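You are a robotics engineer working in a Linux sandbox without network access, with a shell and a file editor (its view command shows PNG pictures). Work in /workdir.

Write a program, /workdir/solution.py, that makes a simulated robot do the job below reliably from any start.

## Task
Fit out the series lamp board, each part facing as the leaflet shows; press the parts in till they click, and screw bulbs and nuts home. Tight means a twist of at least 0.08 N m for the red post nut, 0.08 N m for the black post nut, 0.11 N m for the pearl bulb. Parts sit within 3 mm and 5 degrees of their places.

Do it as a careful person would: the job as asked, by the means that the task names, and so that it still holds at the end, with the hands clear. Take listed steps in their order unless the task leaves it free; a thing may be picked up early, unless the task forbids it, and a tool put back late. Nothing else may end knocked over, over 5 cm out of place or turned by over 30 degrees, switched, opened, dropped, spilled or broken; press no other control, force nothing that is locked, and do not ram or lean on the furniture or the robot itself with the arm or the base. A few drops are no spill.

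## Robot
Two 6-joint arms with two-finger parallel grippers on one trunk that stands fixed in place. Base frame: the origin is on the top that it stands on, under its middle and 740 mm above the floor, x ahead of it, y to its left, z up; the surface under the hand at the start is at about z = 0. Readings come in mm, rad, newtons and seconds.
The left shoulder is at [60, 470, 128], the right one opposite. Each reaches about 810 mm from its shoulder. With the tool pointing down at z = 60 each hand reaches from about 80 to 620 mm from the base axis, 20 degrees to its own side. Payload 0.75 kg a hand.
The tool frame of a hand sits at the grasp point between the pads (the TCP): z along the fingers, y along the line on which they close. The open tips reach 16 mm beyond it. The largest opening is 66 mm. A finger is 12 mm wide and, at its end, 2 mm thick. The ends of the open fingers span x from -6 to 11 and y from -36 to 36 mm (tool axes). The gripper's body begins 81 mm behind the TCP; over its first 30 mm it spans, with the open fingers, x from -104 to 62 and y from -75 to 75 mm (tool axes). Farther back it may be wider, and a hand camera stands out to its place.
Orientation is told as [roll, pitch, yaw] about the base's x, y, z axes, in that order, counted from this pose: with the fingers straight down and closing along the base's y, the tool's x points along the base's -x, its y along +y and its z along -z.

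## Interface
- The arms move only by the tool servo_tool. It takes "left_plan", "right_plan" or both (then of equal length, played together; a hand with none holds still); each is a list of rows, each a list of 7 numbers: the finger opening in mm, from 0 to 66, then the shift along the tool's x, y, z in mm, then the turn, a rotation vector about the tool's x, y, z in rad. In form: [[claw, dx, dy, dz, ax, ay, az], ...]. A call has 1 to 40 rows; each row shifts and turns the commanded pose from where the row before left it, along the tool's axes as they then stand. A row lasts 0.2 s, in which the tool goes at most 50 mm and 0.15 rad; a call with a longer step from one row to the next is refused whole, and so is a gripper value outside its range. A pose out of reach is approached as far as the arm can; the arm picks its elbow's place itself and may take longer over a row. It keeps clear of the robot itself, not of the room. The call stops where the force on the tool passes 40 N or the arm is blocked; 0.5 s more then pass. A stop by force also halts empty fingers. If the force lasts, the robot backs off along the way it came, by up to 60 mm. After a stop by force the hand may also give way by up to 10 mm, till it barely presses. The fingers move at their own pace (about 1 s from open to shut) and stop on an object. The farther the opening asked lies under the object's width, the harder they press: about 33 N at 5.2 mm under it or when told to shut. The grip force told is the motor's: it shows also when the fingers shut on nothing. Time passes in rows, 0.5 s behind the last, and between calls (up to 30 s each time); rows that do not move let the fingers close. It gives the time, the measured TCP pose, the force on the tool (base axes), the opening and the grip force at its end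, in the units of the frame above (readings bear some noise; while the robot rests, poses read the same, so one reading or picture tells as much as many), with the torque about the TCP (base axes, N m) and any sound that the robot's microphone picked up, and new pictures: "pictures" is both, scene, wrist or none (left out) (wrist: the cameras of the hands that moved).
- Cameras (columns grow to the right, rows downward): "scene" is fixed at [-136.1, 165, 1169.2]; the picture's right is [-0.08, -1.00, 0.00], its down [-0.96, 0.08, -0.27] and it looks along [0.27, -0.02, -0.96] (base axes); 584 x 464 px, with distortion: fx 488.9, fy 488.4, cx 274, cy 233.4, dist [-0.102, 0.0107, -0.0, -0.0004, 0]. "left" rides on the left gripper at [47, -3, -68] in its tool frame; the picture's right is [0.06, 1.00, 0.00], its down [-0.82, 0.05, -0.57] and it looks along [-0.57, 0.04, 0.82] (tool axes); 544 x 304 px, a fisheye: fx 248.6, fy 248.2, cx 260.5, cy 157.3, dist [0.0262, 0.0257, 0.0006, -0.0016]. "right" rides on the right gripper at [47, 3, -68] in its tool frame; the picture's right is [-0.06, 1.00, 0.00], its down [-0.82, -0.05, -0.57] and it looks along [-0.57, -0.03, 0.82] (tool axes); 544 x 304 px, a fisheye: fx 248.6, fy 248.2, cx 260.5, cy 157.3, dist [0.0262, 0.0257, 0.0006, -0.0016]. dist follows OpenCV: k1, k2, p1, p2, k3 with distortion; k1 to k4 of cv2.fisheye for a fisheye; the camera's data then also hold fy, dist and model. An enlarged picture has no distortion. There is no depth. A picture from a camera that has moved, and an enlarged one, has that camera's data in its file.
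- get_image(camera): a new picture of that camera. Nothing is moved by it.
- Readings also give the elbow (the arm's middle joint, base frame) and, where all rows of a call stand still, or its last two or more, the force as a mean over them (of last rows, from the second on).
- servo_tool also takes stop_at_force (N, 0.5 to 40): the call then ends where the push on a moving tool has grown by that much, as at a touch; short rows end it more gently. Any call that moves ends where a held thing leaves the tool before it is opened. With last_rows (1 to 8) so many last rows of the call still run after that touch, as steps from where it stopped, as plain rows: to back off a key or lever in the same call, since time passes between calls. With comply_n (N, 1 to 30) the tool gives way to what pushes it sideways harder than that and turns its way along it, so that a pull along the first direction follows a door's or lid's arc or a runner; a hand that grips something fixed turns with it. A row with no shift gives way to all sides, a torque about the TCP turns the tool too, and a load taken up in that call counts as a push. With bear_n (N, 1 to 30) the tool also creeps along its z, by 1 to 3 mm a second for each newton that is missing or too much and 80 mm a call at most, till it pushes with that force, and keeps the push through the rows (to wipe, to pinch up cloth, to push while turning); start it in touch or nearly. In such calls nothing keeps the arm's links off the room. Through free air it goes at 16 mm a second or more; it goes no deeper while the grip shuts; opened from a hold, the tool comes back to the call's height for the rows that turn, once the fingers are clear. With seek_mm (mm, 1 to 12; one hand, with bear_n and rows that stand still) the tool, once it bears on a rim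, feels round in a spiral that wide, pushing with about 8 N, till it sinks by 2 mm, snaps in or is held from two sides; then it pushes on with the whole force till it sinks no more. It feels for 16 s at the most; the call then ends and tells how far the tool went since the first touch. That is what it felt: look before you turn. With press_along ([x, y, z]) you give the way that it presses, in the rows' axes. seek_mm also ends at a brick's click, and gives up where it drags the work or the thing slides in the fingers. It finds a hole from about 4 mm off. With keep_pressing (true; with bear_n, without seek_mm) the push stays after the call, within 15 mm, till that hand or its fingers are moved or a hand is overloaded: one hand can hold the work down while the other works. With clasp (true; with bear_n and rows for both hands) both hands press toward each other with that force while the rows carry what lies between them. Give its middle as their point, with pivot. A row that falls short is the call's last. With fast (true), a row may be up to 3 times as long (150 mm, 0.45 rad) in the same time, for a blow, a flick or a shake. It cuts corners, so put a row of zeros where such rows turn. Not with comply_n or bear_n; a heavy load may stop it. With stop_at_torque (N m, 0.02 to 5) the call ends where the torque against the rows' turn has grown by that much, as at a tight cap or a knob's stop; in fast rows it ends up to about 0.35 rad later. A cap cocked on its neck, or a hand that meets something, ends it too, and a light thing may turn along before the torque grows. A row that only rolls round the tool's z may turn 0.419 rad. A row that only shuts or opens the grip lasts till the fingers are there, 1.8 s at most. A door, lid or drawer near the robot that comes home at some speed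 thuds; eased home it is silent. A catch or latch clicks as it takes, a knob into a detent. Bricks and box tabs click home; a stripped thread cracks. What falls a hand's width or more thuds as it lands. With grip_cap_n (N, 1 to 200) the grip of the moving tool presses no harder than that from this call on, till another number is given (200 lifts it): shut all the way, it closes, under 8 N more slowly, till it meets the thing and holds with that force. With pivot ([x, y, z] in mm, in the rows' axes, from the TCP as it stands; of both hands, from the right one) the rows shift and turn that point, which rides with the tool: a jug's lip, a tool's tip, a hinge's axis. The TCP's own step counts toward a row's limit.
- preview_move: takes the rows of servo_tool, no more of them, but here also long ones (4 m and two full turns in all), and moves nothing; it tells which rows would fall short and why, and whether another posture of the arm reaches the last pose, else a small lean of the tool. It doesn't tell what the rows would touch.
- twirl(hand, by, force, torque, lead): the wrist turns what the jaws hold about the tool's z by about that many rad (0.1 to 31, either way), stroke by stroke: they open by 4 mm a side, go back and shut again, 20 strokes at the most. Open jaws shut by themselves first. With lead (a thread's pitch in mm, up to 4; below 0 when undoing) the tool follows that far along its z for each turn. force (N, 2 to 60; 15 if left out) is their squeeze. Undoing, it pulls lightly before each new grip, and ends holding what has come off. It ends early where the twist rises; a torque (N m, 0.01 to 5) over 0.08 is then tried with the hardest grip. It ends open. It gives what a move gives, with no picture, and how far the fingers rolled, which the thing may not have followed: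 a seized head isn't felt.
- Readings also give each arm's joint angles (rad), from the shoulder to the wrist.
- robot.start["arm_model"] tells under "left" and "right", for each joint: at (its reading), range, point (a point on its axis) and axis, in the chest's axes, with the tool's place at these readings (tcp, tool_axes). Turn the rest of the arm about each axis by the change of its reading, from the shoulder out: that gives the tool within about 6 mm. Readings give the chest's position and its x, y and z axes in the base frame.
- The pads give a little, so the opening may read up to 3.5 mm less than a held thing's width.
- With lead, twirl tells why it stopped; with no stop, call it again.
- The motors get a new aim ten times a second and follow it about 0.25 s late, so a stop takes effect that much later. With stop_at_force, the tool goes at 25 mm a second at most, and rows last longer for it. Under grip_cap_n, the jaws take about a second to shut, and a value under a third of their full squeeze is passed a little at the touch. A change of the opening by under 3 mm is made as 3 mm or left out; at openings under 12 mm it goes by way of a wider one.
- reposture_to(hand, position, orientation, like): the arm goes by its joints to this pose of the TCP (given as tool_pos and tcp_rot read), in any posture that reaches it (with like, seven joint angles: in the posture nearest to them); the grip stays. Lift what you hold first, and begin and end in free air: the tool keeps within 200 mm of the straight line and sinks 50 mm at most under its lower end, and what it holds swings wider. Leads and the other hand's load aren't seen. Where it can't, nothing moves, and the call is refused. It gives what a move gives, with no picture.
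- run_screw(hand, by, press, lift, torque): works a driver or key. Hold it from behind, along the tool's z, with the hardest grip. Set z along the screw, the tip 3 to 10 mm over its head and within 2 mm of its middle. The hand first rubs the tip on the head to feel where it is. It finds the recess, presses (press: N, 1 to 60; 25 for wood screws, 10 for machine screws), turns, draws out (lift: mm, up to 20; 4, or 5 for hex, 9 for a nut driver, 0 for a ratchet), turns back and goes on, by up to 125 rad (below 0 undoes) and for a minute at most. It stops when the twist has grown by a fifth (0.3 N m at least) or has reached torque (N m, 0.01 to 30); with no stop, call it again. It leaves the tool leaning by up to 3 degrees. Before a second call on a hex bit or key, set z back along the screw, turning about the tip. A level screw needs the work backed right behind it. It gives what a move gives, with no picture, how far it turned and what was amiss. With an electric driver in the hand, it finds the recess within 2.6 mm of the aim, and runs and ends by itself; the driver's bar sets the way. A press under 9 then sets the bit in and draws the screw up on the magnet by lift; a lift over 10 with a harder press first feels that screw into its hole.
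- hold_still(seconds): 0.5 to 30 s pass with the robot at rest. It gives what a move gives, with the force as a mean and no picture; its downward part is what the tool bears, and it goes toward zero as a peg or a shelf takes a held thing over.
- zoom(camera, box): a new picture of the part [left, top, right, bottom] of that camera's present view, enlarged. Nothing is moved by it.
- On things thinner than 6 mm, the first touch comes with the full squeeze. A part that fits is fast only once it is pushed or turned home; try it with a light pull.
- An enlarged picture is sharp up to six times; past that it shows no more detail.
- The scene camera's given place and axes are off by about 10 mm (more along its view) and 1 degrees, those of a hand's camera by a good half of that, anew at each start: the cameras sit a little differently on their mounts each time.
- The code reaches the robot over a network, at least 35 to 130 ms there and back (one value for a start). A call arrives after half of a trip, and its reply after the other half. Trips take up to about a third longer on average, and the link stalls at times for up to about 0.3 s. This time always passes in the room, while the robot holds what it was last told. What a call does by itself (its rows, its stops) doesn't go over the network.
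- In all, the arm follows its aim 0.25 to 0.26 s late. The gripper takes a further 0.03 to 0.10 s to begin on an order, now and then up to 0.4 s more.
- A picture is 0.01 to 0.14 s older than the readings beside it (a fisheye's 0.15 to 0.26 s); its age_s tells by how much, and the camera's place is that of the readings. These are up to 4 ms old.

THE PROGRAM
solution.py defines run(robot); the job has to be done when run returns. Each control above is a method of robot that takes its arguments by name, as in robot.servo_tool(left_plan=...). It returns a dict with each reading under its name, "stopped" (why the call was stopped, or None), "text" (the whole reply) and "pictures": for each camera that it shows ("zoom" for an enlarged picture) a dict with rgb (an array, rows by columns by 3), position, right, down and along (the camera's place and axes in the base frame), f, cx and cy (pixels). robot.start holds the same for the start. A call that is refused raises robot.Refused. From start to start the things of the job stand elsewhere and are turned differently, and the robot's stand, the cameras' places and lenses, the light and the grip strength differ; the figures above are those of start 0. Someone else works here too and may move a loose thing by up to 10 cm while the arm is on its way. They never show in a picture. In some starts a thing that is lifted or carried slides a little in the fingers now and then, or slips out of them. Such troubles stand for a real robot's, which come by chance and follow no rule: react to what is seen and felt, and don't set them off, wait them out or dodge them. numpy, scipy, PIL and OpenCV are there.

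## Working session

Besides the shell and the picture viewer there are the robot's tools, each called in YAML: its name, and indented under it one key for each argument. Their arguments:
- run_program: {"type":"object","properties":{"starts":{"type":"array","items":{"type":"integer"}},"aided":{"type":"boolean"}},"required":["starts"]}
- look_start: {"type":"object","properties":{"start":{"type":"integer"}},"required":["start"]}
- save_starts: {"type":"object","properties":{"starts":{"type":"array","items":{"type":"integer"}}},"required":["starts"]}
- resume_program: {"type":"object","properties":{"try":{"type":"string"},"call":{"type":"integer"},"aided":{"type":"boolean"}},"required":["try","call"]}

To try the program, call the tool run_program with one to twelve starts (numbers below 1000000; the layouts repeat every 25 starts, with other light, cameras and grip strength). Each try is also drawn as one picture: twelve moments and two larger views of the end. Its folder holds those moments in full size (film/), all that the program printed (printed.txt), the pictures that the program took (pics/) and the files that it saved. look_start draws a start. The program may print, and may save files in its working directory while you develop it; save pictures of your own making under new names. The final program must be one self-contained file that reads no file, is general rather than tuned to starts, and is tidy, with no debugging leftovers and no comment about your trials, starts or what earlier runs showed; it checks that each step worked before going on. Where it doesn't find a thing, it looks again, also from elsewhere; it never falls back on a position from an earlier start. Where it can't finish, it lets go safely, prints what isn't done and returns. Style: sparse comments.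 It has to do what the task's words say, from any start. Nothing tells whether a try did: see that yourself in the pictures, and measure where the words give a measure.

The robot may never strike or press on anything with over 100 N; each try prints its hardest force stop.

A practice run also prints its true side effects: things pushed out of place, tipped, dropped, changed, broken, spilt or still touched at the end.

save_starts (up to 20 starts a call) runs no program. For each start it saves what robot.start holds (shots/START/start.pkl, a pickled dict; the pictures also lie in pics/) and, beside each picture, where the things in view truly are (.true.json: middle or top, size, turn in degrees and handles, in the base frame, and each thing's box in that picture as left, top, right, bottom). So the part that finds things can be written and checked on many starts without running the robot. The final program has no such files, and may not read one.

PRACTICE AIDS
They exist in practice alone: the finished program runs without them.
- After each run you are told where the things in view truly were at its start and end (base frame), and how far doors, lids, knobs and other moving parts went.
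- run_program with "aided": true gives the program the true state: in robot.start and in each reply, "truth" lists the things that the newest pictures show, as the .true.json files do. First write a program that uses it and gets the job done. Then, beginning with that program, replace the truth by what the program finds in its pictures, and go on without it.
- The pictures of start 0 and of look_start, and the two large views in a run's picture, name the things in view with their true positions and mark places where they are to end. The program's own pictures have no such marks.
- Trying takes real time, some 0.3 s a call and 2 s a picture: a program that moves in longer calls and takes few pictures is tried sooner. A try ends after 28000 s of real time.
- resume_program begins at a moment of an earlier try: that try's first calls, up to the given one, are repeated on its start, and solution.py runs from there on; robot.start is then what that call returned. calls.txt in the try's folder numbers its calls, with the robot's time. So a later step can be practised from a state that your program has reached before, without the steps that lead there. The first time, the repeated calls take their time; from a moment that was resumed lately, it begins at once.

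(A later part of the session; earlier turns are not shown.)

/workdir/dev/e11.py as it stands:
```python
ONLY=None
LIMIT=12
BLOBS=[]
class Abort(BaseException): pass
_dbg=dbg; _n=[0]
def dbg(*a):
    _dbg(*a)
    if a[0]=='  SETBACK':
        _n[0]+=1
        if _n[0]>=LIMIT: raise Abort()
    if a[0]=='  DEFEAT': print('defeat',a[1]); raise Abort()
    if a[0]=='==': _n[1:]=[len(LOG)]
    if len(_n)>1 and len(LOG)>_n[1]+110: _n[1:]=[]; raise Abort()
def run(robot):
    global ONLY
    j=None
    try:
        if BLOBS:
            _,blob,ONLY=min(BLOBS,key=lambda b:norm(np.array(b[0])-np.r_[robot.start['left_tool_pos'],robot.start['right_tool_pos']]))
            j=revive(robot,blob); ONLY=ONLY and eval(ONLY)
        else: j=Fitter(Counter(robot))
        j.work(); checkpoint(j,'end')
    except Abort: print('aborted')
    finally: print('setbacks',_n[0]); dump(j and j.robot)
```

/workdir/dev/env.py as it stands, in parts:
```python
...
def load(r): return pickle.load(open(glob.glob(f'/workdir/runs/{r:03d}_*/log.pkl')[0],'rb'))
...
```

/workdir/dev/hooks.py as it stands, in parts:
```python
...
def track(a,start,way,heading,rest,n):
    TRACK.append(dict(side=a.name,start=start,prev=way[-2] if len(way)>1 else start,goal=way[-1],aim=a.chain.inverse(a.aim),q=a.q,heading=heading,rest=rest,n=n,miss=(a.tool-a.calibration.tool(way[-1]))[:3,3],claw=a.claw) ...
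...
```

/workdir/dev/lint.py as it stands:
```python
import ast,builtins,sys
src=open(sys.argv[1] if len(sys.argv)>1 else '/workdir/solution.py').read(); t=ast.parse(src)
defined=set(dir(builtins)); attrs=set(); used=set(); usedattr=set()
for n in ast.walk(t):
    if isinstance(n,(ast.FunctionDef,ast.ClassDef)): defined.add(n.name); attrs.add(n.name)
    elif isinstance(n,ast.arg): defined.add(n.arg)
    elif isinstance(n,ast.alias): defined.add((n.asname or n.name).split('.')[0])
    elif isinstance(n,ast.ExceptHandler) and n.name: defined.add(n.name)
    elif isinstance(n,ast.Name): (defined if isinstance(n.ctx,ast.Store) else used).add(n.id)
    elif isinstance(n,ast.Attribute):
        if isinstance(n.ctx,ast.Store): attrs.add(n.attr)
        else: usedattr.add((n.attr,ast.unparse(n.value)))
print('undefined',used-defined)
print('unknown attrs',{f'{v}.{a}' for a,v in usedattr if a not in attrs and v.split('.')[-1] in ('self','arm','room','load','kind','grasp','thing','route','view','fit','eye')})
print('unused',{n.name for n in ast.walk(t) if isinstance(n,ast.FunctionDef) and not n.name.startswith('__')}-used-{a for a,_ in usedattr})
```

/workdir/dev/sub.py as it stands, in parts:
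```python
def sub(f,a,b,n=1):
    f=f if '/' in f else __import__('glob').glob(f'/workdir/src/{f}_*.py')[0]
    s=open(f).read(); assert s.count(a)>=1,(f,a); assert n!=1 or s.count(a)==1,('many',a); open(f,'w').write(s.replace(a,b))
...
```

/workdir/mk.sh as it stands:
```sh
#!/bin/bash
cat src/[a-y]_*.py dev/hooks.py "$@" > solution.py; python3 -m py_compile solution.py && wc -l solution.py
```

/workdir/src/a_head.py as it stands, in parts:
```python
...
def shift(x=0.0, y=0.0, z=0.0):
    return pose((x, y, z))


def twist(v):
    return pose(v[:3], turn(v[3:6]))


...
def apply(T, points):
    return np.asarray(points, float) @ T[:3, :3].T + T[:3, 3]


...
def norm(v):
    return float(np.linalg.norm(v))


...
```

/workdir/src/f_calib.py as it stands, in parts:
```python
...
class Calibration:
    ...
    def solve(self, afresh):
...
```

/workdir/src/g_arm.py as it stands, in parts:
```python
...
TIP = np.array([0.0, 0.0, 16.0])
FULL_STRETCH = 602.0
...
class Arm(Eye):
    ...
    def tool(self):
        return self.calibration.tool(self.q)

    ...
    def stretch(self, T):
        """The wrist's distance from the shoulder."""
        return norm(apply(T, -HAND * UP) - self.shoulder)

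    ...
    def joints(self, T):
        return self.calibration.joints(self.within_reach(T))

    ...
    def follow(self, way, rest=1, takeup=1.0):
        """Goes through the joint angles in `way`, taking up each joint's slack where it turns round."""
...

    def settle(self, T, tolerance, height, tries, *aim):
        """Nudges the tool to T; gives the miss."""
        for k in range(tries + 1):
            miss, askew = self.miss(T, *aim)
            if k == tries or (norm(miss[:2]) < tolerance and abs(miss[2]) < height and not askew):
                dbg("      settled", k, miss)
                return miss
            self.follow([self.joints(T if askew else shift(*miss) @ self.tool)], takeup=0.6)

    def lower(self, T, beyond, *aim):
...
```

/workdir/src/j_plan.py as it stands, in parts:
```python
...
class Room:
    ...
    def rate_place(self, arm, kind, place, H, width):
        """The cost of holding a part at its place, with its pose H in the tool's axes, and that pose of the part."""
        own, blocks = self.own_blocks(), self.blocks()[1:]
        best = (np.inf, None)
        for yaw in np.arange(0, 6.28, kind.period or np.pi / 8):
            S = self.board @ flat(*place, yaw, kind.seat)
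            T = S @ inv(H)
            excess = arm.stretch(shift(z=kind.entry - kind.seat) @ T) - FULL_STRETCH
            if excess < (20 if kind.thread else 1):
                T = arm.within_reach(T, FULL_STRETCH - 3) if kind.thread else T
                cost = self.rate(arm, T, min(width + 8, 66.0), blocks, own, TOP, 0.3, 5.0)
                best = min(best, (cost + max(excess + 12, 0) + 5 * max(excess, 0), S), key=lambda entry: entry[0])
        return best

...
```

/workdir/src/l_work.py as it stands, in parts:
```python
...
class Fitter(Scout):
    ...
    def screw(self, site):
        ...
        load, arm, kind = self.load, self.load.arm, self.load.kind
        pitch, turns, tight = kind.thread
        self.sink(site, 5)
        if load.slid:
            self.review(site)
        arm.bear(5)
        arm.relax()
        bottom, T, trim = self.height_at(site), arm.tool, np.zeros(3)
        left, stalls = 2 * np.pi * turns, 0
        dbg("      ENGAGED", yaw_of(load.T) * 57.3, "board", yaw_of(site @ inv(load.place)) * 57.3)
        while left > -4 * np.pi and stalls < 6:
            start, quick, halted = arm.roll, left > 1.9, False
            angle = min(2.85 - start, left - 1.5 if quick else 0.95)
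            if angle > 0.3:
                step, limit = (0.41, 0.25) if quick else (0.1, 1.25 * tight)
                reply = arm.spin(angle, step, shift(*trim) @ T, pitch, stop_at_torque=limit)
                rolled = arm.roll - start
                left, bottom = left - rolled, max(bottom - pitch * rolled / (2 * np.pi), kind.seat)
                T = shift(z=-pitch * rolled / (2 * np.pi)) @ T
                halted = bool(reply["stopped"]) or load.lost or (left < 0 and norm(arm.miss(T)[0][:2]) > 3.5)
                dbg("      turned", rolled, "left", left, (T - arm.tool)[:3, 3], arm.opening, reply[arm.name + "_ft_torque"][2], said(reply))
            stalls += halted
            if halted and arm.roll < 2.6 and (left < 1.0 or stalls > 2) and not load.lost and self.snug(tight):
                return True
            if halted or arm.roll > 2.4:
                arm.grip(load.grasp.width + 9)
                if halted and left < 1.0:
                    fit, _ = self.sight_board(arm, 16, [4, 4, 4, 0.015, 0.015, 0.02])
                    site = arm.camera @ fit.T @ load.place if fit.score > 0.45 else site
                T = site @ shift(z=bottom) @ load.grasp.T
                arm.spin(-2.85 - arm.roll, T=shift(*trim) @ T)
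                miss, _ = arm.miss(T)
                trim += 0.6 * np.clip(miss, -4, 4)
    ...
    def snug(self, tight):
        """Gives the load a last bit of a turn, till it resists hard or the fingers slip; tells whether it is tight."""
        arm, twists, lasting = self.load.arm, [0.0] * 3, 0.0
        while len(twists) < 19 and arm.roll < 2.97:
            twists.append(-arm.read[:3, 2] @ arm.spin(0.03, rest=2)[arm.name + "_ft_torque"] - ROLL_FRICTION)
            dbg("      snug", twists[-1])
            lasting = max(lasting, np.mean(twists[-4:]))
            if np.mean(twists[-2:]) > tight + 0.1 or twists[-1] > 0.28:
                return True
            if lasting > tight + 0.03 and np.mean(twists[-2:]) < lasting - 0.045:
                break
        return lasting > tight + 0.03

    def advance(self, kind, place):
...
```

```bash
cd /workdir; awk '/^== bulb \(0/{f=1;next} /^== /{f=0} f' runs/033_start39/dbg.txt | cut -c1-130 | sed -n '/offered/,$p' | grep -v lower | awk '/snug/{printf "%s ",$2;next}{print}'; echo; cat > dev/t48.py <<'E'
import re,glob,sys,numpy as np
for kind in sys.argv[1:]:
  print(kind)
  for r in sorted(glob.glob('runs/03[2-9]_*')):
    try: t=open(r+'/dbg.txt').read()
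    except: continue
    for sec in re.split(r'^== ',t,flags=re.M)[1:]:
        head=sec.split('\n')[0]
        if not head.startswith(kind): continue
        l=re.findall(r'turned [-\d.]+ left ([-\d.]+)',sec)
        if not l: continue
        last=sec[sec.rfind('turned'):]
        sn=re.findall(r'snug ([-\d.]+)',last)
        if len(sn)>4: print('  ',r[5:],head[:14],l[-1],' '.join(s[-2:] if s[0]!='-' else '-'+s[-1] for s in sn))
E
python3 dev/t48.py bulb red black; ls runs/033_start39; grep -i -n "bulb" runs/033_start39/*.txt | grep -v dbg | head
```

```text
    offered [ 0.12  0.5  80.02 -0.51  0.46  0.15]
      at [ 0.39  0.15 66.11 -0.49  0.09 -0.01]
      at [ 0.39  0.15 66.11 -0.49  0.09 -0.01]
      at [ 0.39  0.15 66.11 -0.49  0.09 -0.01]
      bear 5 [3.3, -5.0, 2.7] clock: 1241.0
      at [-0.01 -0.7  66.11 -1.34  0.58  0.11]
      ENGAGED 66.67 board -90.94
      turned 2.96 left 12.74 [ 0.94 -1.05  0.75] 36.10 0.04 clock: 1244.3
      back [ 0.12 -0.03 -1.03]
      settled 0 [ 0.12 -0.03 -1.03]
      shut 37.30 [ 0.37 -0.35 -0.55]
      turned 5.68 left 7.07 [ 0.69 -0.1  -0.74] 37.30 -0.03 clock: 1253.9
      back [ 0.67 -0.92  2.83]
      settled 1 [ 0.65 -0.53 -0.71]
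      shut 37.30 [ 0.54 -0.51 -0.82]
      turned 5.55 left 1.51 [ 0.71 -0.17 -0.67] 37.20 0.06 clock: 1264.8
      back [-0.14  1.03 -2.67]
      settled 1 [-0.16  0.49  1.41]
      shut 36.10 [-0.24  0.18  3.12]
      turned 0.94 left 0.57 [-0.16  0.18  3.  ] 36.10 0.00 clock: 1277.1 | stopped in row 11 (left hand): the torque grew by the a
0.06 -0.00 -0.01 -0.01 0.01 0.04 0.02 0.09 0.10 0.11 0.13 0.11 0.13 0.14 0.19 0.20 
bulb
   032_start19 bulb (0, 63) c 0.10 15 17 16 20 27
   032_start25 bulb (-140, 63 0.17 12 10 10 14 23 27
   032_start42 bulb (-70, 63) 0.07 20 17 17 13 40
   032_start42 bulb (-140, 63 0.12 22 18 17 19 62
   033_start28 bulb (-70, 63) 0.15 17 17 16 21 32
   033_start36 bulb (-70, 63) 0.08 20 19 16 17 17 44
   033_start38 bulb (-70, 63) 6.95 03 01 03 04 06 -0 04 04 -2 -1 05 00 02 01 -1 00
   033_start39 bulb (0, 63) c 0.57 06 -0 -1 -1 01 04 02 09 10 11 13 11 13 14 19 20
red
   032_start16 red nut (85, 4 0.08 12 12 13 12 11 20 32
   032_start18 red nut (85, 4 0.00 09 05 11 09 10 06 10 12 18 17 18 20
   032_start19 red nut (85, 4 -0.06 04 04 -0 -7 -6 -2 08 02 07 08 07 13 08 15 19 10
   032_start25 red nut (85, 4 -0.34 02 08 10 10 11 11 10 13 16 15 18 25
   032_start26 red nut (85, 4 -0.07 14 11 19 14 13 11 12 09 06
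   032_start29 red nut (85, 4 -0.05 -0 05 09 08 08 09 12 06 14 23
   032_start42 red nut (85, 4 -0.22 15 13 13 10 21 27
   033_start32 red nut (85, 4 -0.09 10 10 08 12 14 19 20
   033_start33 red nut (85, 4 -0.72 14 14 09 10 15 16 20 25
   033_start34 red nut (85, 4 0.14 08 10 09 11 12 11 11 19 20
   033_start39 red nut (85, 4 0.06 12 14 10 16 17 20
   033_start9 red nut (85, 4 -0.03 14 11 11 14 12 24 33
black
   032_start15 black nut (140 -0.71 17 12 10 17 23
   032_start16 black nut (140 -0.26 09 11 12 15 11 14 16 13 20 23
   032_start18 black nut (140 -0.80 14 13 03 06 19 18
   032_start19 black nut (140 -0.49 19 10 01 15 31
   032_start25 black nut (140 0.04 08 07 07 09 10 09 10 15 21
   032_start29 black nut (140 0.03 02 08 09 09 14 12 09 09 15 25
   032_start30 black nut (140 -0.31 09 07 10 11 13 23 20
   033_start28 black nut (140 -0.20 10 11 14 14 15 15 28
   033_start31 black nut (140 -0.96 -1 -2 01 01 03 06 06 02 07 04 07 10 08 12 14 10
   033_start33 black nut (140 -0.87 18 13 09 10 11 11 19 26
   033_start34 black nut (140 0.05 15 10 14 15 27
   033_start36 black nut (140 -1.29 16 10 18 15 16 15 20 20
   033_start37 black nut (140 -1.13 08 09 11 12 11 12 12 20 20
calls.txt
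check.pkl
dbg.txt
film
film.png
log.pkl
pics
printed.txt
solution.py
track.pkl
```

```bash
cd /workdir; cat > dev/t49.py <<'E'
import pickle,numpy as np,sys,glob
np.set_printoptions(suppress=True,precision=2,linewidth=200)
R=[]
for f in glob.glob('runs/%s_*/track.pkl'%sys.argv[1]):
    for t in pickle.load(open(f,'rb')):
        if t['n']<=3:
            q=t['goal']; w=np.array([60+300*np.sin(q[2]),300+300*np.cos(q[2])]); R.append((np.linalg.norm(w),*t['miss'],q[2]))
R=np.array(R)
for a,b in zip([0,400,500,540,560,570,580,590,596],[400,500,540,560,570,580,590,596,610]):
    s=R[(R[:,0]>=a)&(R[:,0]<b)]
    if len(s): print(a,b,len(s),'elbow %.2f'%s[:,4].mean(),'xy med/90',np.percentile(np.hypot(s[:,1],s[:,2]),[50,90]),'z low(neg) 10/50/90',np.percentile(s[:,3],[3,10,50,90]))
E
python3 dev/t49.py '03[23]'
```

```text
0 400 1053 elbow 2.21 xy med/90 [0.86 1.74] z low(neg) 10/50/90 [-1.85 -1.31 -0.1   2.08]
400 500 2016 elbow 1.62 xy med/90 [0.79 1.51] z low(neg) 10/50/90 [-2.34 -1.43  0.26  2.29]
500 540 1026 elbow 1.27 xy med/90 [0.71 1.51] z low(neg) 10/50/90 [-2.7  -1.55  0.3   2.49]
540 560 477 elbow 1.06 xy med/90 [0.66 1.42] z low(neg) 10/50/90 [-3.45 -2.19  0.5   2.7 ]
560 570 336 elbow 0.94 xy med/90 [0.75 1.72] z low(neg) 10/50/90 [-4.2  -2.9   0.32  2.8 ]
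570 580 145 elbow 0.84 xy med/90 [0.86 1.46] z low(neg) 10/50/90 [-4.62 -2.33  0.11  2.7 ]
580 590 219 elbow 0.72 xy med/90 [0.76 1.45] z low(neg) 10/50/90 [-5.06 -3.64  0.09  2.88]
590 596 73 elbow 0.62 xy med/90 [0.73 1.41] z low(neg) 10/50/90 [-5.15 -2.89  0.1   4.21]
596 610 134 elbow 0.47 xy med/90 [0.69 1.45] z low(neg) 10/50/90 [-11.27  -8.62  -0.74   6.11]
```

```bash
cd /workdir; rm -rf src_bak9; cp -r src src_bak9; cat dev/sub.py; cat > /tmp/ed1.py <<'E'
import sys; sys.path.insert(0,'dev')
from sub import *
sub('g','''    def settle(self, T, tolerance, height, tries, *aim):
        """Nudges the tool to T; gives the miss."""
        for k in range(tries + 1):
            miss, askew = self.miss(T, *aim)
            if k == tries or (norm(miss[:2]) < tolerance and abs(miss[2]) < height and not askew):
                dbg("      settled", k, miss)
                return miss
            self.follow([self.joints(T if askew else shift(*miss) @ self.tool)], takeup=0.6)
''','''    def mending(self, T, miss, point):
        """Joint angles that mend a small miss. Near full stretch the shoulder moves in jerks, so it is spared."""
        if self.stretch(T) < 590:
            return self.joints(shift(*miss) @ self.tool)
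        free = np.eye(6)[[0, 2, 4]] * 0.001
        slopes = [apply(self.calibration.tool(self.q + step), point) - apply(self.tool, point) for step in free]
        q = self.q + np.linalg.solve(np.transpose(slopes), miss) @ free
        return q if self.stretch(self.calibration.tool(q)) < FULL_STRETCH + 1 else self.joints(T)

    def settle(self, T, tolerance, height, tries, point=TIP, askance=0.018):
        """Nudges the tool to T; gives the miss."""
        for k in range(tries + 1):
            miss, askew = self.miss(T, point, askance)
            if k == tries or (norm(miss[:2]) < tolerance and abs(miss[2]) < height and not askew):
                dbg("      settled", k, miss)
                return miss
            self.follow([self.joints(T) if askew else self.mending(T, miss, point)], takeup=0.6)
''')
sub('j','max(excess + 12, 0) + 5 * max(excess, 0)','max(excess + 12, 0) + 11 * max(excess, 0)')
sub('l','''        left, stalls = 2 * np.pi * turns, 0
''','''        left, stalls, proof = 2 * np.pi * turns, 0, 0.0
''')
sub('l','stalls < 6:','stalls < 14:')
sub('l','''            if halted and arm.roll < 2.6 and (left < 1.0 or stalls > 2) and not load.lost and self.snug(tight):
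                return True
''','''            if halted and arm.roll < 2.6 and (left < 1.0 or stalls > 2) and not load.lost:
                start, sure = arm.roll, self.snug(tight)
                proof = proof + (sure if left < 1.0 else sure / 2) if sure else 0.0
                if proof >= 1:
                    return True
                left, bottom = left - (arm.roll - start), max(bottom - pitch * (arm.roll - start) / (2 * np.pi), kind.seat)
''')
sub('l','''        """Gives the load a last bit of a turn, till it resists hard or the fingers slip; tells whether it is tight."""''',
'''        """Gives the load a last bit of a turn; tells from 0 to 1 how sure it is to be tight.

        It is sure where the load resists hard, or where the fingers slip after a lasting twist.
        """''')
sub('l','''twists[-1] > 0.28:
                return True
            if lasting > tight + 0.03 and np.mean(twists[-2:]) < lasting - 0.045:
                break
        return lasting > tight + 0.03
''','''twists[-1] > 0.28:
                return 1.0
            if lasting > tight + 0.03 and np.mean(twists[-2:]) < lasting - 0.045:
                return 1.0
        return 0.5 * (lasting > tight + 0.03)
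''')
E
python3 /tmp/ed1.py; grep -n "settle(" src/*.py; cat res.sh; grep -n "^== bulb\|^== red" runs/033_start38/dbg.txt runs/033_start18/dbg.txt runs/033_start39/dbg.txt runs/033_start35/dbg.txt runs/032_start29/dbg.txt
```

```text
def sub(f,a,b,n=1):
    f=f if '/' in f else __import__('glob').glob(f'/workdir/src/{f}_*.py')[0]
    s=open(f).read(); assert s.count(a)>=1,(f,a); assert n!=1 or s.count(a)==1,('many',a); open(f,'w').write(s.replace(a,b))
def between_(f,a,b,new):
    "replace from the start of a up to (not including) b"
    f=f if '/' in f else __import__('glob').glob(f'/workdir/src/{f}_*.py')[0]
    s=open(f).read(); i=s.index(a); k=s.index(b,i+1) if b else len(s); open(f,'w').write(s[:i]+new+s[k:])
src/g_arm.py:197:    def settle(self, T, tolerance, height, tries, point=TIP, askance=0.018):
src/l_work.py:138:            if norm(arm.settle(T, 0.9, 1.2, 3)) > 6:
src/l_work.py:274:        arm.settle(T, 0.7, 2.5, 3, *load.aim)
src/l_work.py:315:            arm.settle(P @ load.grasp.T, 1.0, 1.5, 3)
src/l_work.py:387:                    arm.settle(rolled_like(T, arm.tool), 2.0 if left > 1.9 else 1.3, 2.5, 3, TIP, 0.06)
#!/bin/bash
# ./res.sh RUNDIR:CALL[:ONLY-list] ... -> solution.py resuming from those checkpoints (LIMIT=n env: setbacks till abort)
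python3 - "$@" <<'PY'
import sys,pickle,base64,zlib,os
s=open('dev/e11.py').read(); B=[]
for a in sys.argv[1:]:
    run,call,only=(a.split(':')+[None])[:3]; b=pickle.load(open(f'runs/{run}/check.pkl','rb'))[int(call)]
    d=pickle.loads(zlib.decompress(b)); B.append(([float(v) for e in d['arms'] for v in e['read'][:3,3]],base64.b64encode(b).decode(),only))
s=s.replace('BLOBS=[]','BLOBS='+repr(B)).replace('LIMIT=12','LIMIT='+os.environ.get('LIMIT','12'))
open('/tmp/e.py','w').write(s)
PY
./mk.sh /tmp/e.py
runs/033_start38/dbg.txt:381:== red nut (85, 4) call 414 clock 685.80
runs/033_start38/dbg.txt:508:== bulb (-70, 63) call 561 clock 957.20
runs/033_start38/dbg.txt:622:== bulb (-140, 63) call 698 clock 1148.60
runs/033_start38/dbg.txt:676:== bulb (0, 63) call 765 clock 1285.40
runs/033_start18/dbg.txt:360:== red nut (85, 4) call 404 clock 743.20
runs/033_start18/dbg.txt:478:== bulb (-70, 63) call 535 clock 989.10
runs/033_start18/dbg.txt:555:== bulb (-140, 63) call 627 clock 1129.20
runs/033_start18/dbg.txt:607:== bulb (0, 63) call 694 clock 1253.20
runs/033_start39/dbg.txt:301:== red nut (85, 4) call 335 clock 552.70
runs/033_start39/dbg.txt:420:== bulb (-70, 63) call 459 clock 801.10
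runs/033_start39/dbg.txt:475:== bulb (-140, 63) call 524 clock 917.10
runs/033_start39/dbg.txt:532:== bulb (0, 63) call 597 clock 1054.10
runs/033_start35/dbg.txt:359:== red nut (85, 4) call 393 clock 665.90
runs/033_start35/dbg.txt:503:== bulb (-70, 63) call 558 clock 980.20
runs/033_start35/dbg.txt:541:== bulb (-140, 63) call 601 clock 1061.00
runs/033_start35/dbg.txt:581:== bulb (0, 63) call 644 clock 1140.50
runs/032_start29/dbg.txt:338:== red nut (85, 4) call 357 clock 598.60
runs/032_start29/dbg.txt:462:== bulb (-70, 63) call 488 clock 844.80
runs/032_start29/dbg.txt:535:== bulb (-140, 63) call 584 clock 1009.80
runs/032_start29/dbg.txt:591:== bulb (0, 63) call 655 clock 1141.50
```

```bash
cd /workdir; ./res.sh "033_start38:561:[BULB]" "033_start18:535:[BULB]"; python3 dev/lint.py | tail -5
```

```text
2490 solution.py
undefined set()
unknown attrs {'self.PRIOR'}
unused {'dbg_peek', 'run'}
```

resume_program:
  try: "033_start38"
  call: 561

```text
start 38: the program ran to its end; ended at 1330 s after 203 calls; force stops 3, the hardest at 48 N; side effects: none; picture: runs/034_start38/film.png
truly, at the start (base frame, mm): series lamp board middle [325.0, -60.0, 38.0], turned -90.0 degrees; switch module middle [143.0, -2.0, 14.0], turned -118.0 degrees; switch module middle [126.0, 143.0, 14.0], turned -175.0 degrees; switch module middle [285.0, 177.0, 14.0], turned 161.0 degrees; pilot lamp module middle [286.0, 403.0, 13.0], turned -97.0 degrees; three-pin module middle [474.0, -60.0, 12.0], turned 49.0 degrees; cover plate middle [480.0, 269.0, 5.0], turned -32.0 degrees; round voltmeter middle [310.0, -370.0, 13.0], turned 144.0 degrees; square ammeter middle [87.0, -148.0, 13.0], turned 147.0 degrees; fuse carrier middle [298.0, 469.0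, 15.0], turned 64.0 degrees; fuse carrier middle [299.0, 317.0, 15.0], turned -21.0 degrees; pointer knob middle [528.0, -349.0, 9.0], turned -20.0 degrees; red post nut middle [117.0, -341.0, 9.0], turned 148.0 degrees; black post nut middle [173.0, -51.0, 9.0], turned 145.0 degrees; pearl bulb middle [192.0, -514.0, 38.0], turned 18.0 degrees; pearl bulb middle [347.0, -548.0, 38.0], turned -80.0 degrees
truly, at the end (base frame, mm): series lamp board middle [326.0, -60.0, 38.0], turned -90.0 degrees; switch module middle [264.0, 74.0, 51.0], turned -90.0 degrees; switch module middle [264.0, 46.0, 51.0], turned -90.0 degrees; switch module middle [265.0, 18.0, 51.0], turned -90.0 degrees; pilot lamp module middle [265.0, -10.0, 50.0], turned 90.0 degrees; three-pin module middle [264.0, -49.0, 49.0], turned -90.0 degrees; cover plate middle [264.0, 7.0, 53.0], turned -90.0 degrees; round voltmeter middle [389.0, -128.0, 49.0], turned -90.0 degrees; square ammeter middle [389.0, -198.0, 49.0], turned -90.0 degrees; fuse carrier middle [330.0, 0.0, 67.0], turned 90.0 degrees; fuse carrier middle [330.0, 74.0, 66.0], turned -90.0 degrees; pointer knob middle [330.0, -80.0, 57.0], turned -89.0 degrees; red post nut middle [330.0, -145.0, 62.0], turned 113.0 degrees; black post nut middle [330.0, -200.0, 62.0], turned 158.0 degrees; pearl bulb middle [389.0, 80.0, 94.0], turned -11.0 degrees; pearl bulb middle [389.0, -60.0, 94.0], turned 158.0 degrees
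setbacks 0
real 2062 in calls 734
```

```bash
cd /workdir; sed -n '1,/^== bulb (-140/p' runs/034_start38/dbg.txt | cut -c1-130 | grep -v "lower" | awk '/snug/{printf "%s ",$2;next}{print}'; cat runs/034_start38/printed.txt
```

```text
== survey call 561 clock 0
== bulb (-70, 63) call 561 clock 0
  route right fit [413.26   6.23] 135.97 lean 0 w 44 d 26 at [ 194.06 -279.58] 165.99 end tilt 0.00 0.00
    part 0 0.82 0.82 [-0.24  0.23  0.73  0.35 -0.44  0.  ]
    near 2 0.90 [-0.33 -0.32 -0.21  0.   -0.03 -0.  ]
      settled 2 [0.18 0.4  0.65]
    grip 36.20 44 33.10
    held 3 0.65 0.65 [ 0.85  0.09  0.01  0.57 -0.9   0.01]
    board 4 0.70 985 [-1.09  1.26  0.19 -0.24 -0.19 -0.12]
      settled 1 [-0.07 -0.04  2.06]
    offered [-0.05 -0.08 76.94 -3.6   0.61  0.23]
      at [-0.04 -0.18 66.16 -3.2   0.51  0.23]
      at [-0.04 -0.18 66.16 -3.2   0.51  0.23]
      at [-0.04 -0.18 66.16 -3.2   0.51  0.23]
      bear 5 [12.9, 20.8, 10.0] clock: 995.2 | stops so far: 3, the hardest at 48 N
      at [ 0.03 -1.09 65.93 -4.3   0.68  0.11]
      ENGAGED 157.54 board -90.06
      turned 0.75 left 14.95 [-0.01 -0.18  0.62] 35.80 -0.04 clock: 997.7 | stops so far: 3, the hardest at 48 N | stopped in row 
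      back [-0.97 -0.18 -1.06]
      settled 0 [-0.97 -0.18 -1.06]
      shut 37.10 [-1.1   0.29 -4.16]
      turned 5.68 left 9.28 [-0.14  0.79 -2.8 ] 36.80 0.05 clock: 1008.0 | stops so far: 3, the hardest at 48 N
      back [1.11 1.22 3.7 ]
      settled 3 [ 0.14 -0.69 -4.58]
      shut 37.10 [-1.19  0.12 -4.51]
      turned 5.69 left 3.59 [-0.64  0.01 -3.42] 36.80 0.05 clock: 1021.9 | stops so far: 3, the hardest at 48 N
      back [ 0.47 -0.33  3.87]
      settled 3 [-0.32  1.01 -6.27]
      shut 37.80 [-0.92  0.66 -6.03]
      turned 2.07 left 1.51 [-0.26  2.05 -5.54] 37.40 0.02 clock: 1033.2 | stops so far: 3, the hardest at 48 N
      turned 0.08 left 1.43 [ 0.03  1.95 -5.49] 37.40 -0.08 clock: 1034.5 | stops so far: 3, the hardest at 48 N | stopped in row 
      back [-0.01  1.01  2.14]
      settled 0 [-0.01  1.01  2.14]
      shut 38.40 [-0.48  0.79 -2.6 ]
      turned 0.40 left 1.04 [-0.26  1.18 -2.29] 38.40 -0.04 clock: 1042.7 | stops so far: 3, the hardest at 48 N | stopped in row 
0.01 0.01 0.04 0.04 0.06 -0.01 0.01 0.01 0.04 0.03 0.06 0.03 0.00 0.01 0.06 -0.00     board 5 0.57 644 [-1.16  0.44  0.55  0.02 -0.31 -0.17]
      back [-0.61 -0.01  6.23]
      settled 3 [ 0.85 -0.27 -2.65]
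      shut 37.10 [-1.28  1.57 -3.04]
      turned 0.88 left -0.31 [ 0.71  1.23 -2.54] 37.80 1.00 clock: 1074.1 | stops so far: 3, the hardest at 48 N
      turned 0.05 left -0.36 [ 3.15  0.32 -2.16] 37.10 -0.27 clock: 1075.4 | stops so far: 3, the hardest at 48 N | stopped in row
0.20 0.20 0.20 0.18 0.25 == bulb (-140, 63) call 643 clock 1086.10
setbacks 0
real 2062 in calls 734
```

View /workdir/runs/034_start38/film.png

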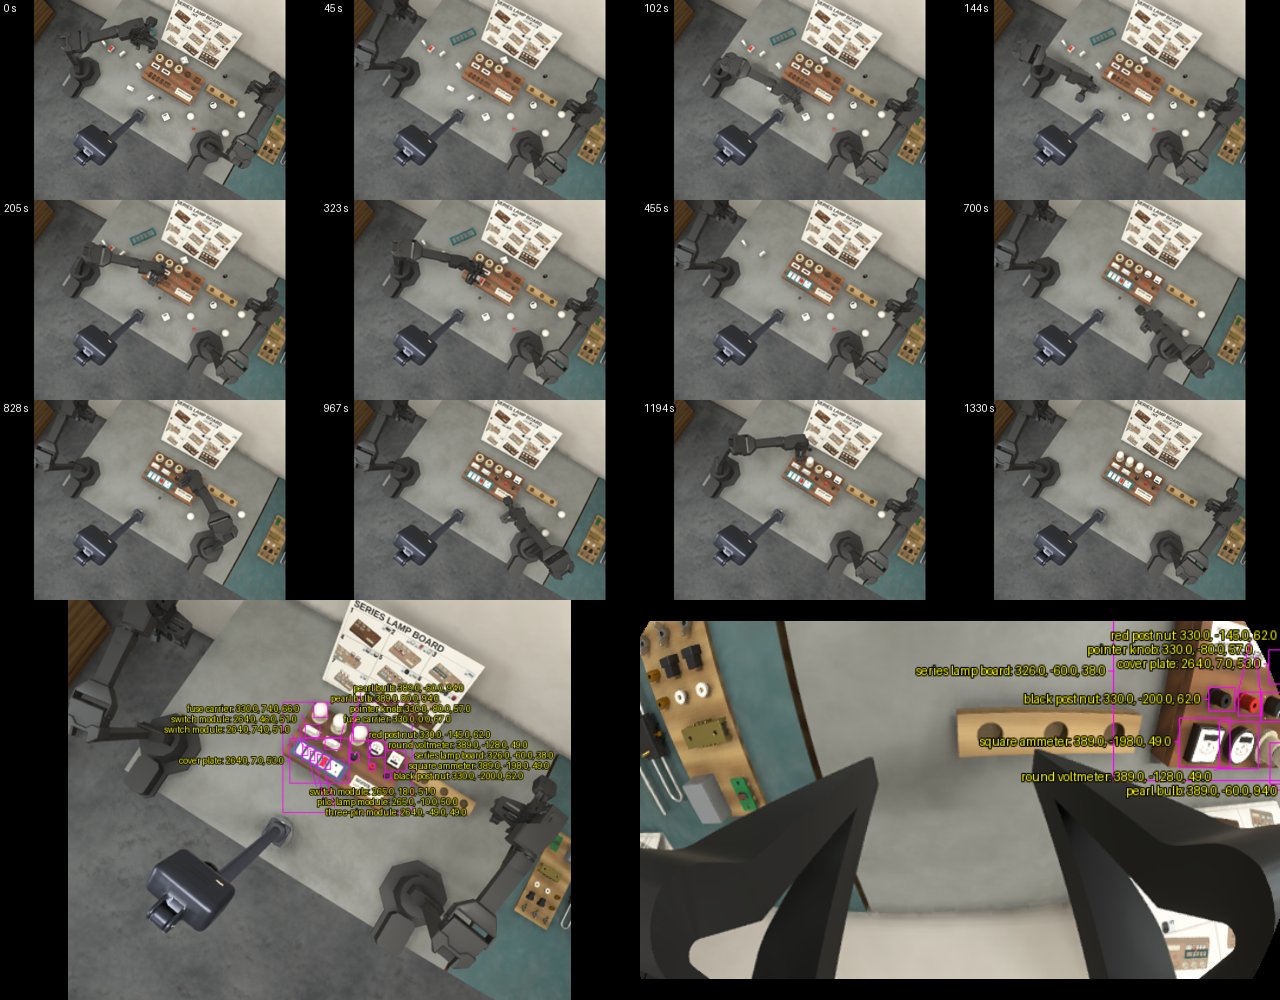

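```bash
cd /workdir; for r in 033_start38 033_start28 033_start35; do echo "#### $r"; grep -n -m1 -B7 -A4 "stops so far" runs/$r/dbg.txt | cut -c1-260; done; grep -c "HALT" runs/033_*/dbg.txt | grep -v ":0"; grep -h "HALT" runs/03[23]_*/dbg.txt | cut -c1-230 | head
```

```text
#### 033_start38
154-      REGRIP 38.70
155-      bear 24 [-7.9, 13.4, 26.4] clock: 287.7
156-      at [-3.24 -0.72 39.71 -0.48  2.02 -0.01]
157-    held 43 0.46 0.74 [ 0.38  0.4  -1.96 -0.47 -7.01 -0.2 ]
158-      at [ 0.03 -0.11 41.35  0.09 -5.01 -0.04]
159-      settled 3 [0.53 0.01 0.35]
160-      REGRIP 39.00
161:      bear 30 [2.2, -2.2, 1.9] clock: 297.6 | stops so far: 1, the hardest at 42 N | stopped in row 8 (left hand): the force on the tool passed its limit at 42 N (the readings are from after the stop); the commanded pose is now the measured one
162-      at [-3.74 -1.3  40.73 -0.82  2.73 -0.01]
163-    held 44 0.46 0.65 [ 1.09  1.01 -0.9   0.21 -8.09  0.12]
164-      at [-0.6  -0.54 41.85 -1.04 -5.4   0.01]
165-      settled 2 [-0.14  0.   -0.54]
#### 033_start28
182-      at [ 0.25  1.08 57.91  0.51 -0.09  0.16]
183-      bear 8 [-0.4, 1.3, 4.1] clock: 351.9 | the left tool went since the first touch: [-2.5, -0.6, -9.5] | stopped in row 8 (left hand): it sank and bears again, or is held from two sides; the commanded pose is now the measured one
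184-      at [ 0.96 -0.89 48.55  2.34 -0.13  0.03]
185-      bear 24 [-2.1, 6.5, 22.8] clock: 354.1
186-      at [ 1.71 -0.46 48.34  2.72 -0.97 -0.  ]
187-    held 54 0.58 0.58 [-0.68 -0.02 -0.42  0.66  1.    0.11]
188-      at [ 1.51  0.53 48.99  2.1  -0.03 -0.1 ]
189:      bear 30 [-1.0, 2.6, 3.2] clock: 356.6 | stops so far: 1, the hardest at 45 N | stopped in row 4 (left hand): the force on the tool passed its limit at 45 N (the readings are from after the stop); the commanded pose is now the measured one
190-      at [ 2.37 -0.7  49.    2.31 -0.59 -0.07]
191-    held 55 0.57 0.57 [-0.    0.08 -0.04  0.42  0.48 -0.03]
192-      at [ 1.57  0.38 49.41  1.86 -0.08 -0.11]
193-      settled 1 [0.3  0.51 0.45]
#### 033_start35
71-        lower [ -0.19   0.59 -13.8 ] False
72-        lower [-0.81 -0.69 -8.78] False
73-        lower [-1.08 -0.66 -8.18] False
74-        lower [-1.14 -0.66 -8.27] False
75-      at [ 0.66 -1.14 47.27 -0.72  0.24  0.14]
76-      bear 8 [7.8, -5.6, 12.4] clock: 180.4
77-      at [ 0.16 -1.62 46.83 -0.96  0.66  0.18]
78:      bear 8 [10.1, -12.8, 5.6] clock: 190.2 | the left tool went since the first touch: [0.2, -1.7, -5.8] | stops so far: 1, the hardest at 40 N | stopped in row 8 (left hand): the force on the tool passed its limit at 40 N (the readings are from afte
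79-      at [-2.51 -1.87 41.09 -1.56  2.62 -0.1 ]
80-      bear 24 [-3.6, 7.1, 24.4] clock: 192.4 | stops so far: 1, the hardest at 40 N
81-      at [-4.76 -3.4  40.33 -2.4   4.44 -0.29]
82-    held 29 0.58 0.70 [-0.1   0.04 -1.04  0.22 -7.34 -0.18]
      HALT clock: 614.4 | stopped in row 6 (left hand): the held thing left the tool; the commanded pose is now the measured one
      HALT clock: 935.9 | left hand out of reach, approached as far as the arm can: row 10 (row 10: joint 5 at its end (1 is at the shoulder); short by 4.0 mm and 0.017 rad)
      HALT clock: 1026.8 | stopped in row 7 (left hand): the held thing left the tool; the commanded pose is now the measured one
      HALT clock: 1351.8 | left hand out of reach, approached as far as the arm can: row 11 (row 11: joint 5 at its end (1 is at the shoulder); short by 3.0 mm and 0.017 rad)
```

```bash
cd /workdir; f(){ sed -n "$2,$3p" runs/$1/dbg.txt | sed 's/ | stops so far[^|]*//; s/clock: [0-9.]*//' | cut -c1-150; }; f 033_start38 128 190; echo ......; f 033_start35 60 105; echo ......; f 033_start28 168 205
```

```text
  route left fit [288.28 -12.92] 88.92 lean 0.40 w 40 d 4.00 at [249.75 414.74] -98.33 end tilt 0.00 0.40
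    part 37 0.67 0.67 [ 0.09  1.96  0.66  0.38  0.19 -0.33]
    near 39 0.65 [ 0.18  0.12 -0.04  0.36 -0.05 -0.06]
      settled 0 [-0.01  0.21  0.89]
    grip 38.70 40 33.10
    held 40 0.46 0.70 [-0.69  0.41  2.27 -0.05  4.42  0.12]
    board 41 0.67 738 [ 0.17 -0.12  0.36 -0.16 -0.06 -0.04]
        lower [-0.58  1.11 -4.75] False
        lower [-0.12 -0.28 -1.68] False
        lower [ 1.53 -1.02  2.45] False
      settled 3 [-0.84  1.23 -1.59]
    offered [-1.23 -0.83 52.59 -0.36  0.22 -0.11]
        lower [ -0.3    0.18 -10.83] False
        lower [-0.87 -0.01 -9.35] False
        lower [-0.27  0.7  -8.44] False
        lower [-0.05  0.8  -6.47] False
        lower [-0.16  0.56 -4.87] False
        lower [ 0.05  0.84 -3.51] True
        lower [ 0.15  0.76 -3.43] False
        lower [ 0.04  0.76 -3.23] False
      at [-0.75  0.03 42.23 -0.25  0.66 -0.33]
      at [-0.75  0.03 42.23 -0.25  0.66 -0.33]
      at [-0.75  0.03 42.23 -0.25  0.66 -0.33]
    held 42 0.72 0.72 [-0.02  0.01  0.06  0.05  0.04  0.01]
      at [ 0.06 -0.07 42.08 -0.22  0.78 -0.44]
      settled 2 [-0.05  0.35 -0.99]
      REGRIP 38.70
      bear 24 [-7.9, 13.4, 26.4] 
      at [-3.24 -0.72 39.71 -0.48  2.02 -0.01]
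    held 43 0.46 0.74 [ 0.38  0.4  -1.96 -0.47 -7.01 -0.2 ]
      at [ 0.03 -0.11 41.35  0.09 -5.01 -0.04]
      settled 3 [0.53 0.01 0.35]
      REGRIP 39.00
      bear 30 [2.2, -2.2, 1.9] | stopped in row 8 (left hand): the force on the tool passed its limit at 42 N (the readings are from after the stop); 
      at [-3.74 -1.3  40.73 -0.82  2.73 -0.01]
    held 44 0.46 0.65 [ 1.09  1.01 -0.9   0.21 -8.09  0.12]
      at [-0.6  -0.54 41.85 -1.04 -5.4   0.01]
      settled 2 [-0.14  0.   -0.54]
      REGRIP 39.00
      bear 30 [1.4, -3.6, 1.5] | stopped in row 8 (left hand): the force on the tool passed its limit at 48 N (the readings are from after the stop); 
      at [-4.26 -0.95 39.59 -0.88  2.67  0.01]
      at [-4.31 -0.99 39.72 -0.87  2.78  0.02]
  SETBACK it doesn't click 
    held 45 0.44 0.69 [ 0.78  0.32 -1.72  0.09 -7.05  0.14]
    board 46 0.67 708 [ 0.51 -0.01  0.55 -0.2  -0.09 -0.05]
        lower [-0.79 -0.33 -4.62] False
        lower [-0.66 -0.16 -4.09] False
        lower [-0.07  0.4  -2.26] False
        lower [ 0.33 -0.61 -0.01] False
      settled 0 [ 0.33 -0.61 -0.01]
    offered [ 0.61  0.33 51.01 -0.07 -0.04  0.15]
        lower [ 0.09  0.38 -8.4 ] False
        lower [-0.21  0.69 -7.46] False
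        lower [-0.31  0.87 -6.67] False
        lower [-0.27  0.64 -5.6 ] False
        lower [-0.17  0.98 -4.21] False
        lower [-0.36  0.89 -2.87] True
        lower [-0.4   0.85 -2.71] False
        lower [-0.15  0.97 -2.19] False
      at [-0.96 -0.18 41.19 -0.19  0.85  0.17]
      at [-0.96 -0.18 41.19 -0.19  0.85  0.17]
      at [-0.96 -0.18 41.19 -0.19  0.85  0.17]
    held 47 0.73 0.73 [ 0.02  0.   -0.06 -0.07 -0.09 -0.01]
......
    part 24 0.82 0.82 [-2.7   2.57 -0.37  0.01 -0.1  -0.27]
    near 26 0.72 [ 0.09 -0.19  0.31  0.03  0.06 -0.  ]
      settled 2 [-0.52 -0.63  0.66]
    grip 38.90 40 33.40
    held 27 0.74 0.74 [ 0.57  0.2   0.2  -0.01 -0.02  0.07]
    board 28 0.71 959 [-1.35  0.29 -0.68  0.06  0.07  0.02]
        lower [-0.28  0.25 -4.9 ] False
        lower [-0.11  0.74 -4.99] False
        lower [ 1.1   0.98 -0.37] False
      settled 3 [-1.1  -0.47 -1.84]
    offered [ 0.46 -1.1  52.84 -0.25  0.22 -0.19]
        lower [ -0.19   0.59 -13.8 ] False
        lower [-0.81 -0.69 -8.78] False
        lower [-1.08 -0.66 -8.18] False
        lower [-1.14 -0.66 -8.27] False
      at [ 0.66 -1.14 47.27 -0.72  0.24  0.14]
      bear 8 [7.8, -5.6, 12.4] 
      at [ 0.16 -1.62 46.83 -0.96  0.66  0.18]
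      bear 8 [10.1, -12.8, 5.6]  | the left tool went since the first touch: [0.2, -1.7, -5.8]| stopped in row 8 (left hand): the force on the tool pa
      at [-2.51 -1.87 41.09 -1.56  2.62 -0.1 ]
      bear 24 [-3.6, 7.1, 24.4] 
      at [-4.76 -3.4  40.33 -2.4   4.44 -0.29]
    held 29 0.58 0.70 [-0.1   0.04 -1.04  0.22 -7.34 -0.18]
      at [-2.28 -2.36 41.09 -2.39 -2.9  -0.  ]
      settled 3 [ 1.56  1.56 -1.13]
      REGRIP 38.90
      HEARD snap 201.90
      bear 30 [-2.6, 6.3, 29.2]  | heard: snap
      at [-1.81 -5.53 36.15 -0.83  1.96  0.4 ]
== switch module (-79, -62) call 101 clock 205.20
  route left fit [430.7  -29.22] 31.86 lean -0.40 w 40 d 4.00 at [294.1  454.53] -139.66 end tilt 0.00 0.40
    part 30 0.83 0.83 [ 0.54 -0.12 -0.32 -0.02  0.33 -0.11]
    near 32 0.74 [ 0.25  0.29  0.53 -0.08 -0.   -0.  ]
      settled 0 [ 0.61  0.35 -0.26]
    grip 38.90 40 32.60
    held 33 0.67 0.67 [-0.62 -0.04 -0.37 -0.01  0.11  0.05]
    board 34 0.69 716 [-4.2  -2.83  0.04 -0.01 -0.11  0.21]
        lower [-0.95 -0.78 -3.51] False
        lower [ 0.79 -1.14  2.83] False
      settled 2 [ 0.16  0.32 -0.19]
    offered [-0.32  0.16 51.19  0.28 -0.61 -0.21]
        lower [ -0.44   1.12 -10.2 ] False
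        lower [-0.35  1.44 -9.23] False
        lower [ 0.    1.01 -9.16] False
        lower [-0.3  -0.97 -7.49] False
        lower [-0.13 -0.8  -6.29] False
......
    held 52 0.54 0.54 [-0.41  0.21 -0.55  0.2  -0.47  0.17]
    board 53 0.74 794 [-0.13  0.98  0.07 -0.1  -0.06 -0.01]
        lower [ 0.77  1.13 -2.81] False
        lower [ 0.05  0.56 -1.1 ] False
      settled 0 [ 0.05  0.56 -1.1 ]
    offered [ 0.56 -0.05 68.1   0.01 -0.28  0.16]
        lower [  0.14  -0.2  -15.2 ] True
        lower [  0.42  -0.53 -11.61] False
        lower [ -0.86   1.33 -10.2 ] True
        lower [-1.7   0.01 -8.71] False
        lower [-1.62  0.12 -8.61] False
        lower [-1.38  0.25 -8.01] True
      at [ 0.24  1.39 58.01  0.51 -0.09  0.05]
      bear 8 [5.7, -3.5, 15.6] 
      at [ 0.25  1.08 57.91  0.51 -0.09  0.16]
      bear 8 [-0.4, 1.3, 4.1]  | the left tool went since the first touch: [-2.5, -0.6, -9.5] | stopped in row 8 (left hand): it sank and bears again,
      at [ 0.96 -0.89 48.55  2.34 -0.13  0.03]
      bear 24 [-2.1, 6.5, 22.8] 
      at [ 1.71 -0.46 48.34  2.72 -0.97 -0.  ]
    held 54 0.58 0.58 [-0.68 -0.02 -0.42  0.66  1.    0.11]
      at [ 1.51  0.53 48.99  2.1  -0.03 -0.1 ]
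      bear 30 [-1.0, 2.6, 3.2] | stopped in row 4 (left hand): the force on the tool passed its limit at 45 N (the readings are from after the stop); 
      at [ 2.37 -0.7  49.    2.31 -0.59 -0.07]
    held 55 0.57 0.57 [-0.    0.08 -0.04  0.42  0.48 -0.03]
      at [ 1.57  0.38 49.41  1.86 -0.08 -0.11]
      settled 1 [0.3  0.51 0.45]
      REGRIP 57.30
      HEARD snap 364.00
      bear 30 [-1.1, 0.3, 0.2]  | heard: snap| stopped in row 6 (left hand): the force on the tool passed its limit at 45 N (the readings are from aft
      at [ 0.42 -0.66 46.79  0.14 -0.63  0.17]
== voltmeter (68, 63) call 212 clock 367.60
  route right fit [322.21  -6.93] 5.63 lean 0 w 50.40 d 4.50 at [  69.12 -300.31] 10.29 end tilt 0.00 0.00
    part 56 0.78 0.78 [ 0.22 -1.94  1.95  0.33 -0.03 -1.08]
    near 58 0.73 [ 0.28  0.18 -0.59  0.08 -0.01 -0.04]
      settled 1 [-0.49  0.03  1.16]
    grip 49.60 50.40 32.90
    held 59 0.81 0.81 [-2.02 -0.05  0.31  0.04  0.06 -0.04]
    board 60 0.71 654 [-0.55 -0.04  0.41  0.12  0.04  0.06]
```

```bash
cd /workdir; f(){ sed -n "$2,$3p" runs/$1/dbg.txt | sed 's/ | stops so far[^|]*//; s/clock: [0-9.]*//' | cut -c1-150; }; f 033_start38 190 202; cat runs/03[123]_*/dbg.txt | grep SETBACK | sed 's/ *SETBACK //' | cut -c1-70 | sort | uniq -c | sort -rn; cat runs/03[123]_*/dbg.txt | grep -c "^== "
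```

```text
    held 47 0.73 0.73 [ 0.02  0.   -0.06 -0.07 -0.09 -0.01]
      at [-0.43 -0.17 41.07 -0.03  0.8   0.11]
      settled 1 [-0.01  0.43 -0.49]
      REGRIP 38.70
      bear 24 [-6.9, 17.1, 26.0] 
      at [-3.64 -0.58 39.3  -0.64  1.74 -0.04]
    held 48 0.43 0.72 [-0.27  0.46 -1.66  0.55 -6.64  0.2 ]
      at [ 0.05 -0.44 40.41 -1.13 -4.85 -0.08]
      settled 3 [0.36 0.9  0.17]
      REGRIP 39.00
      HEARD snap 344.90
      bear 30 [1.1, -0.7, 4.7]  | heard: snap| stopped in row 8 (left hand): the force on the tool passed its limit at 48 N (the readings are from aft
      at [-1.   -1.34 36.19 -0.56  1.67  0.19]
     23 the fingers didn't close on it squarely 
     19 it isn't where it was 
      7 there is no way to bring it to its place 
      7 it doesn't go in 
      6 it has been moved 
      3 the hand doesn't get down to it 
      2 it doesn't click 
      1 stopped in row 7 (left hand): the held thing left the tool; the comman
      1 stopped in row 6 (right hand): the held thing left the tool; the comma
      1 stopped in row 6 (left hand): the held thing left the tool; the comman
      1 it needs another grasp 
513
```

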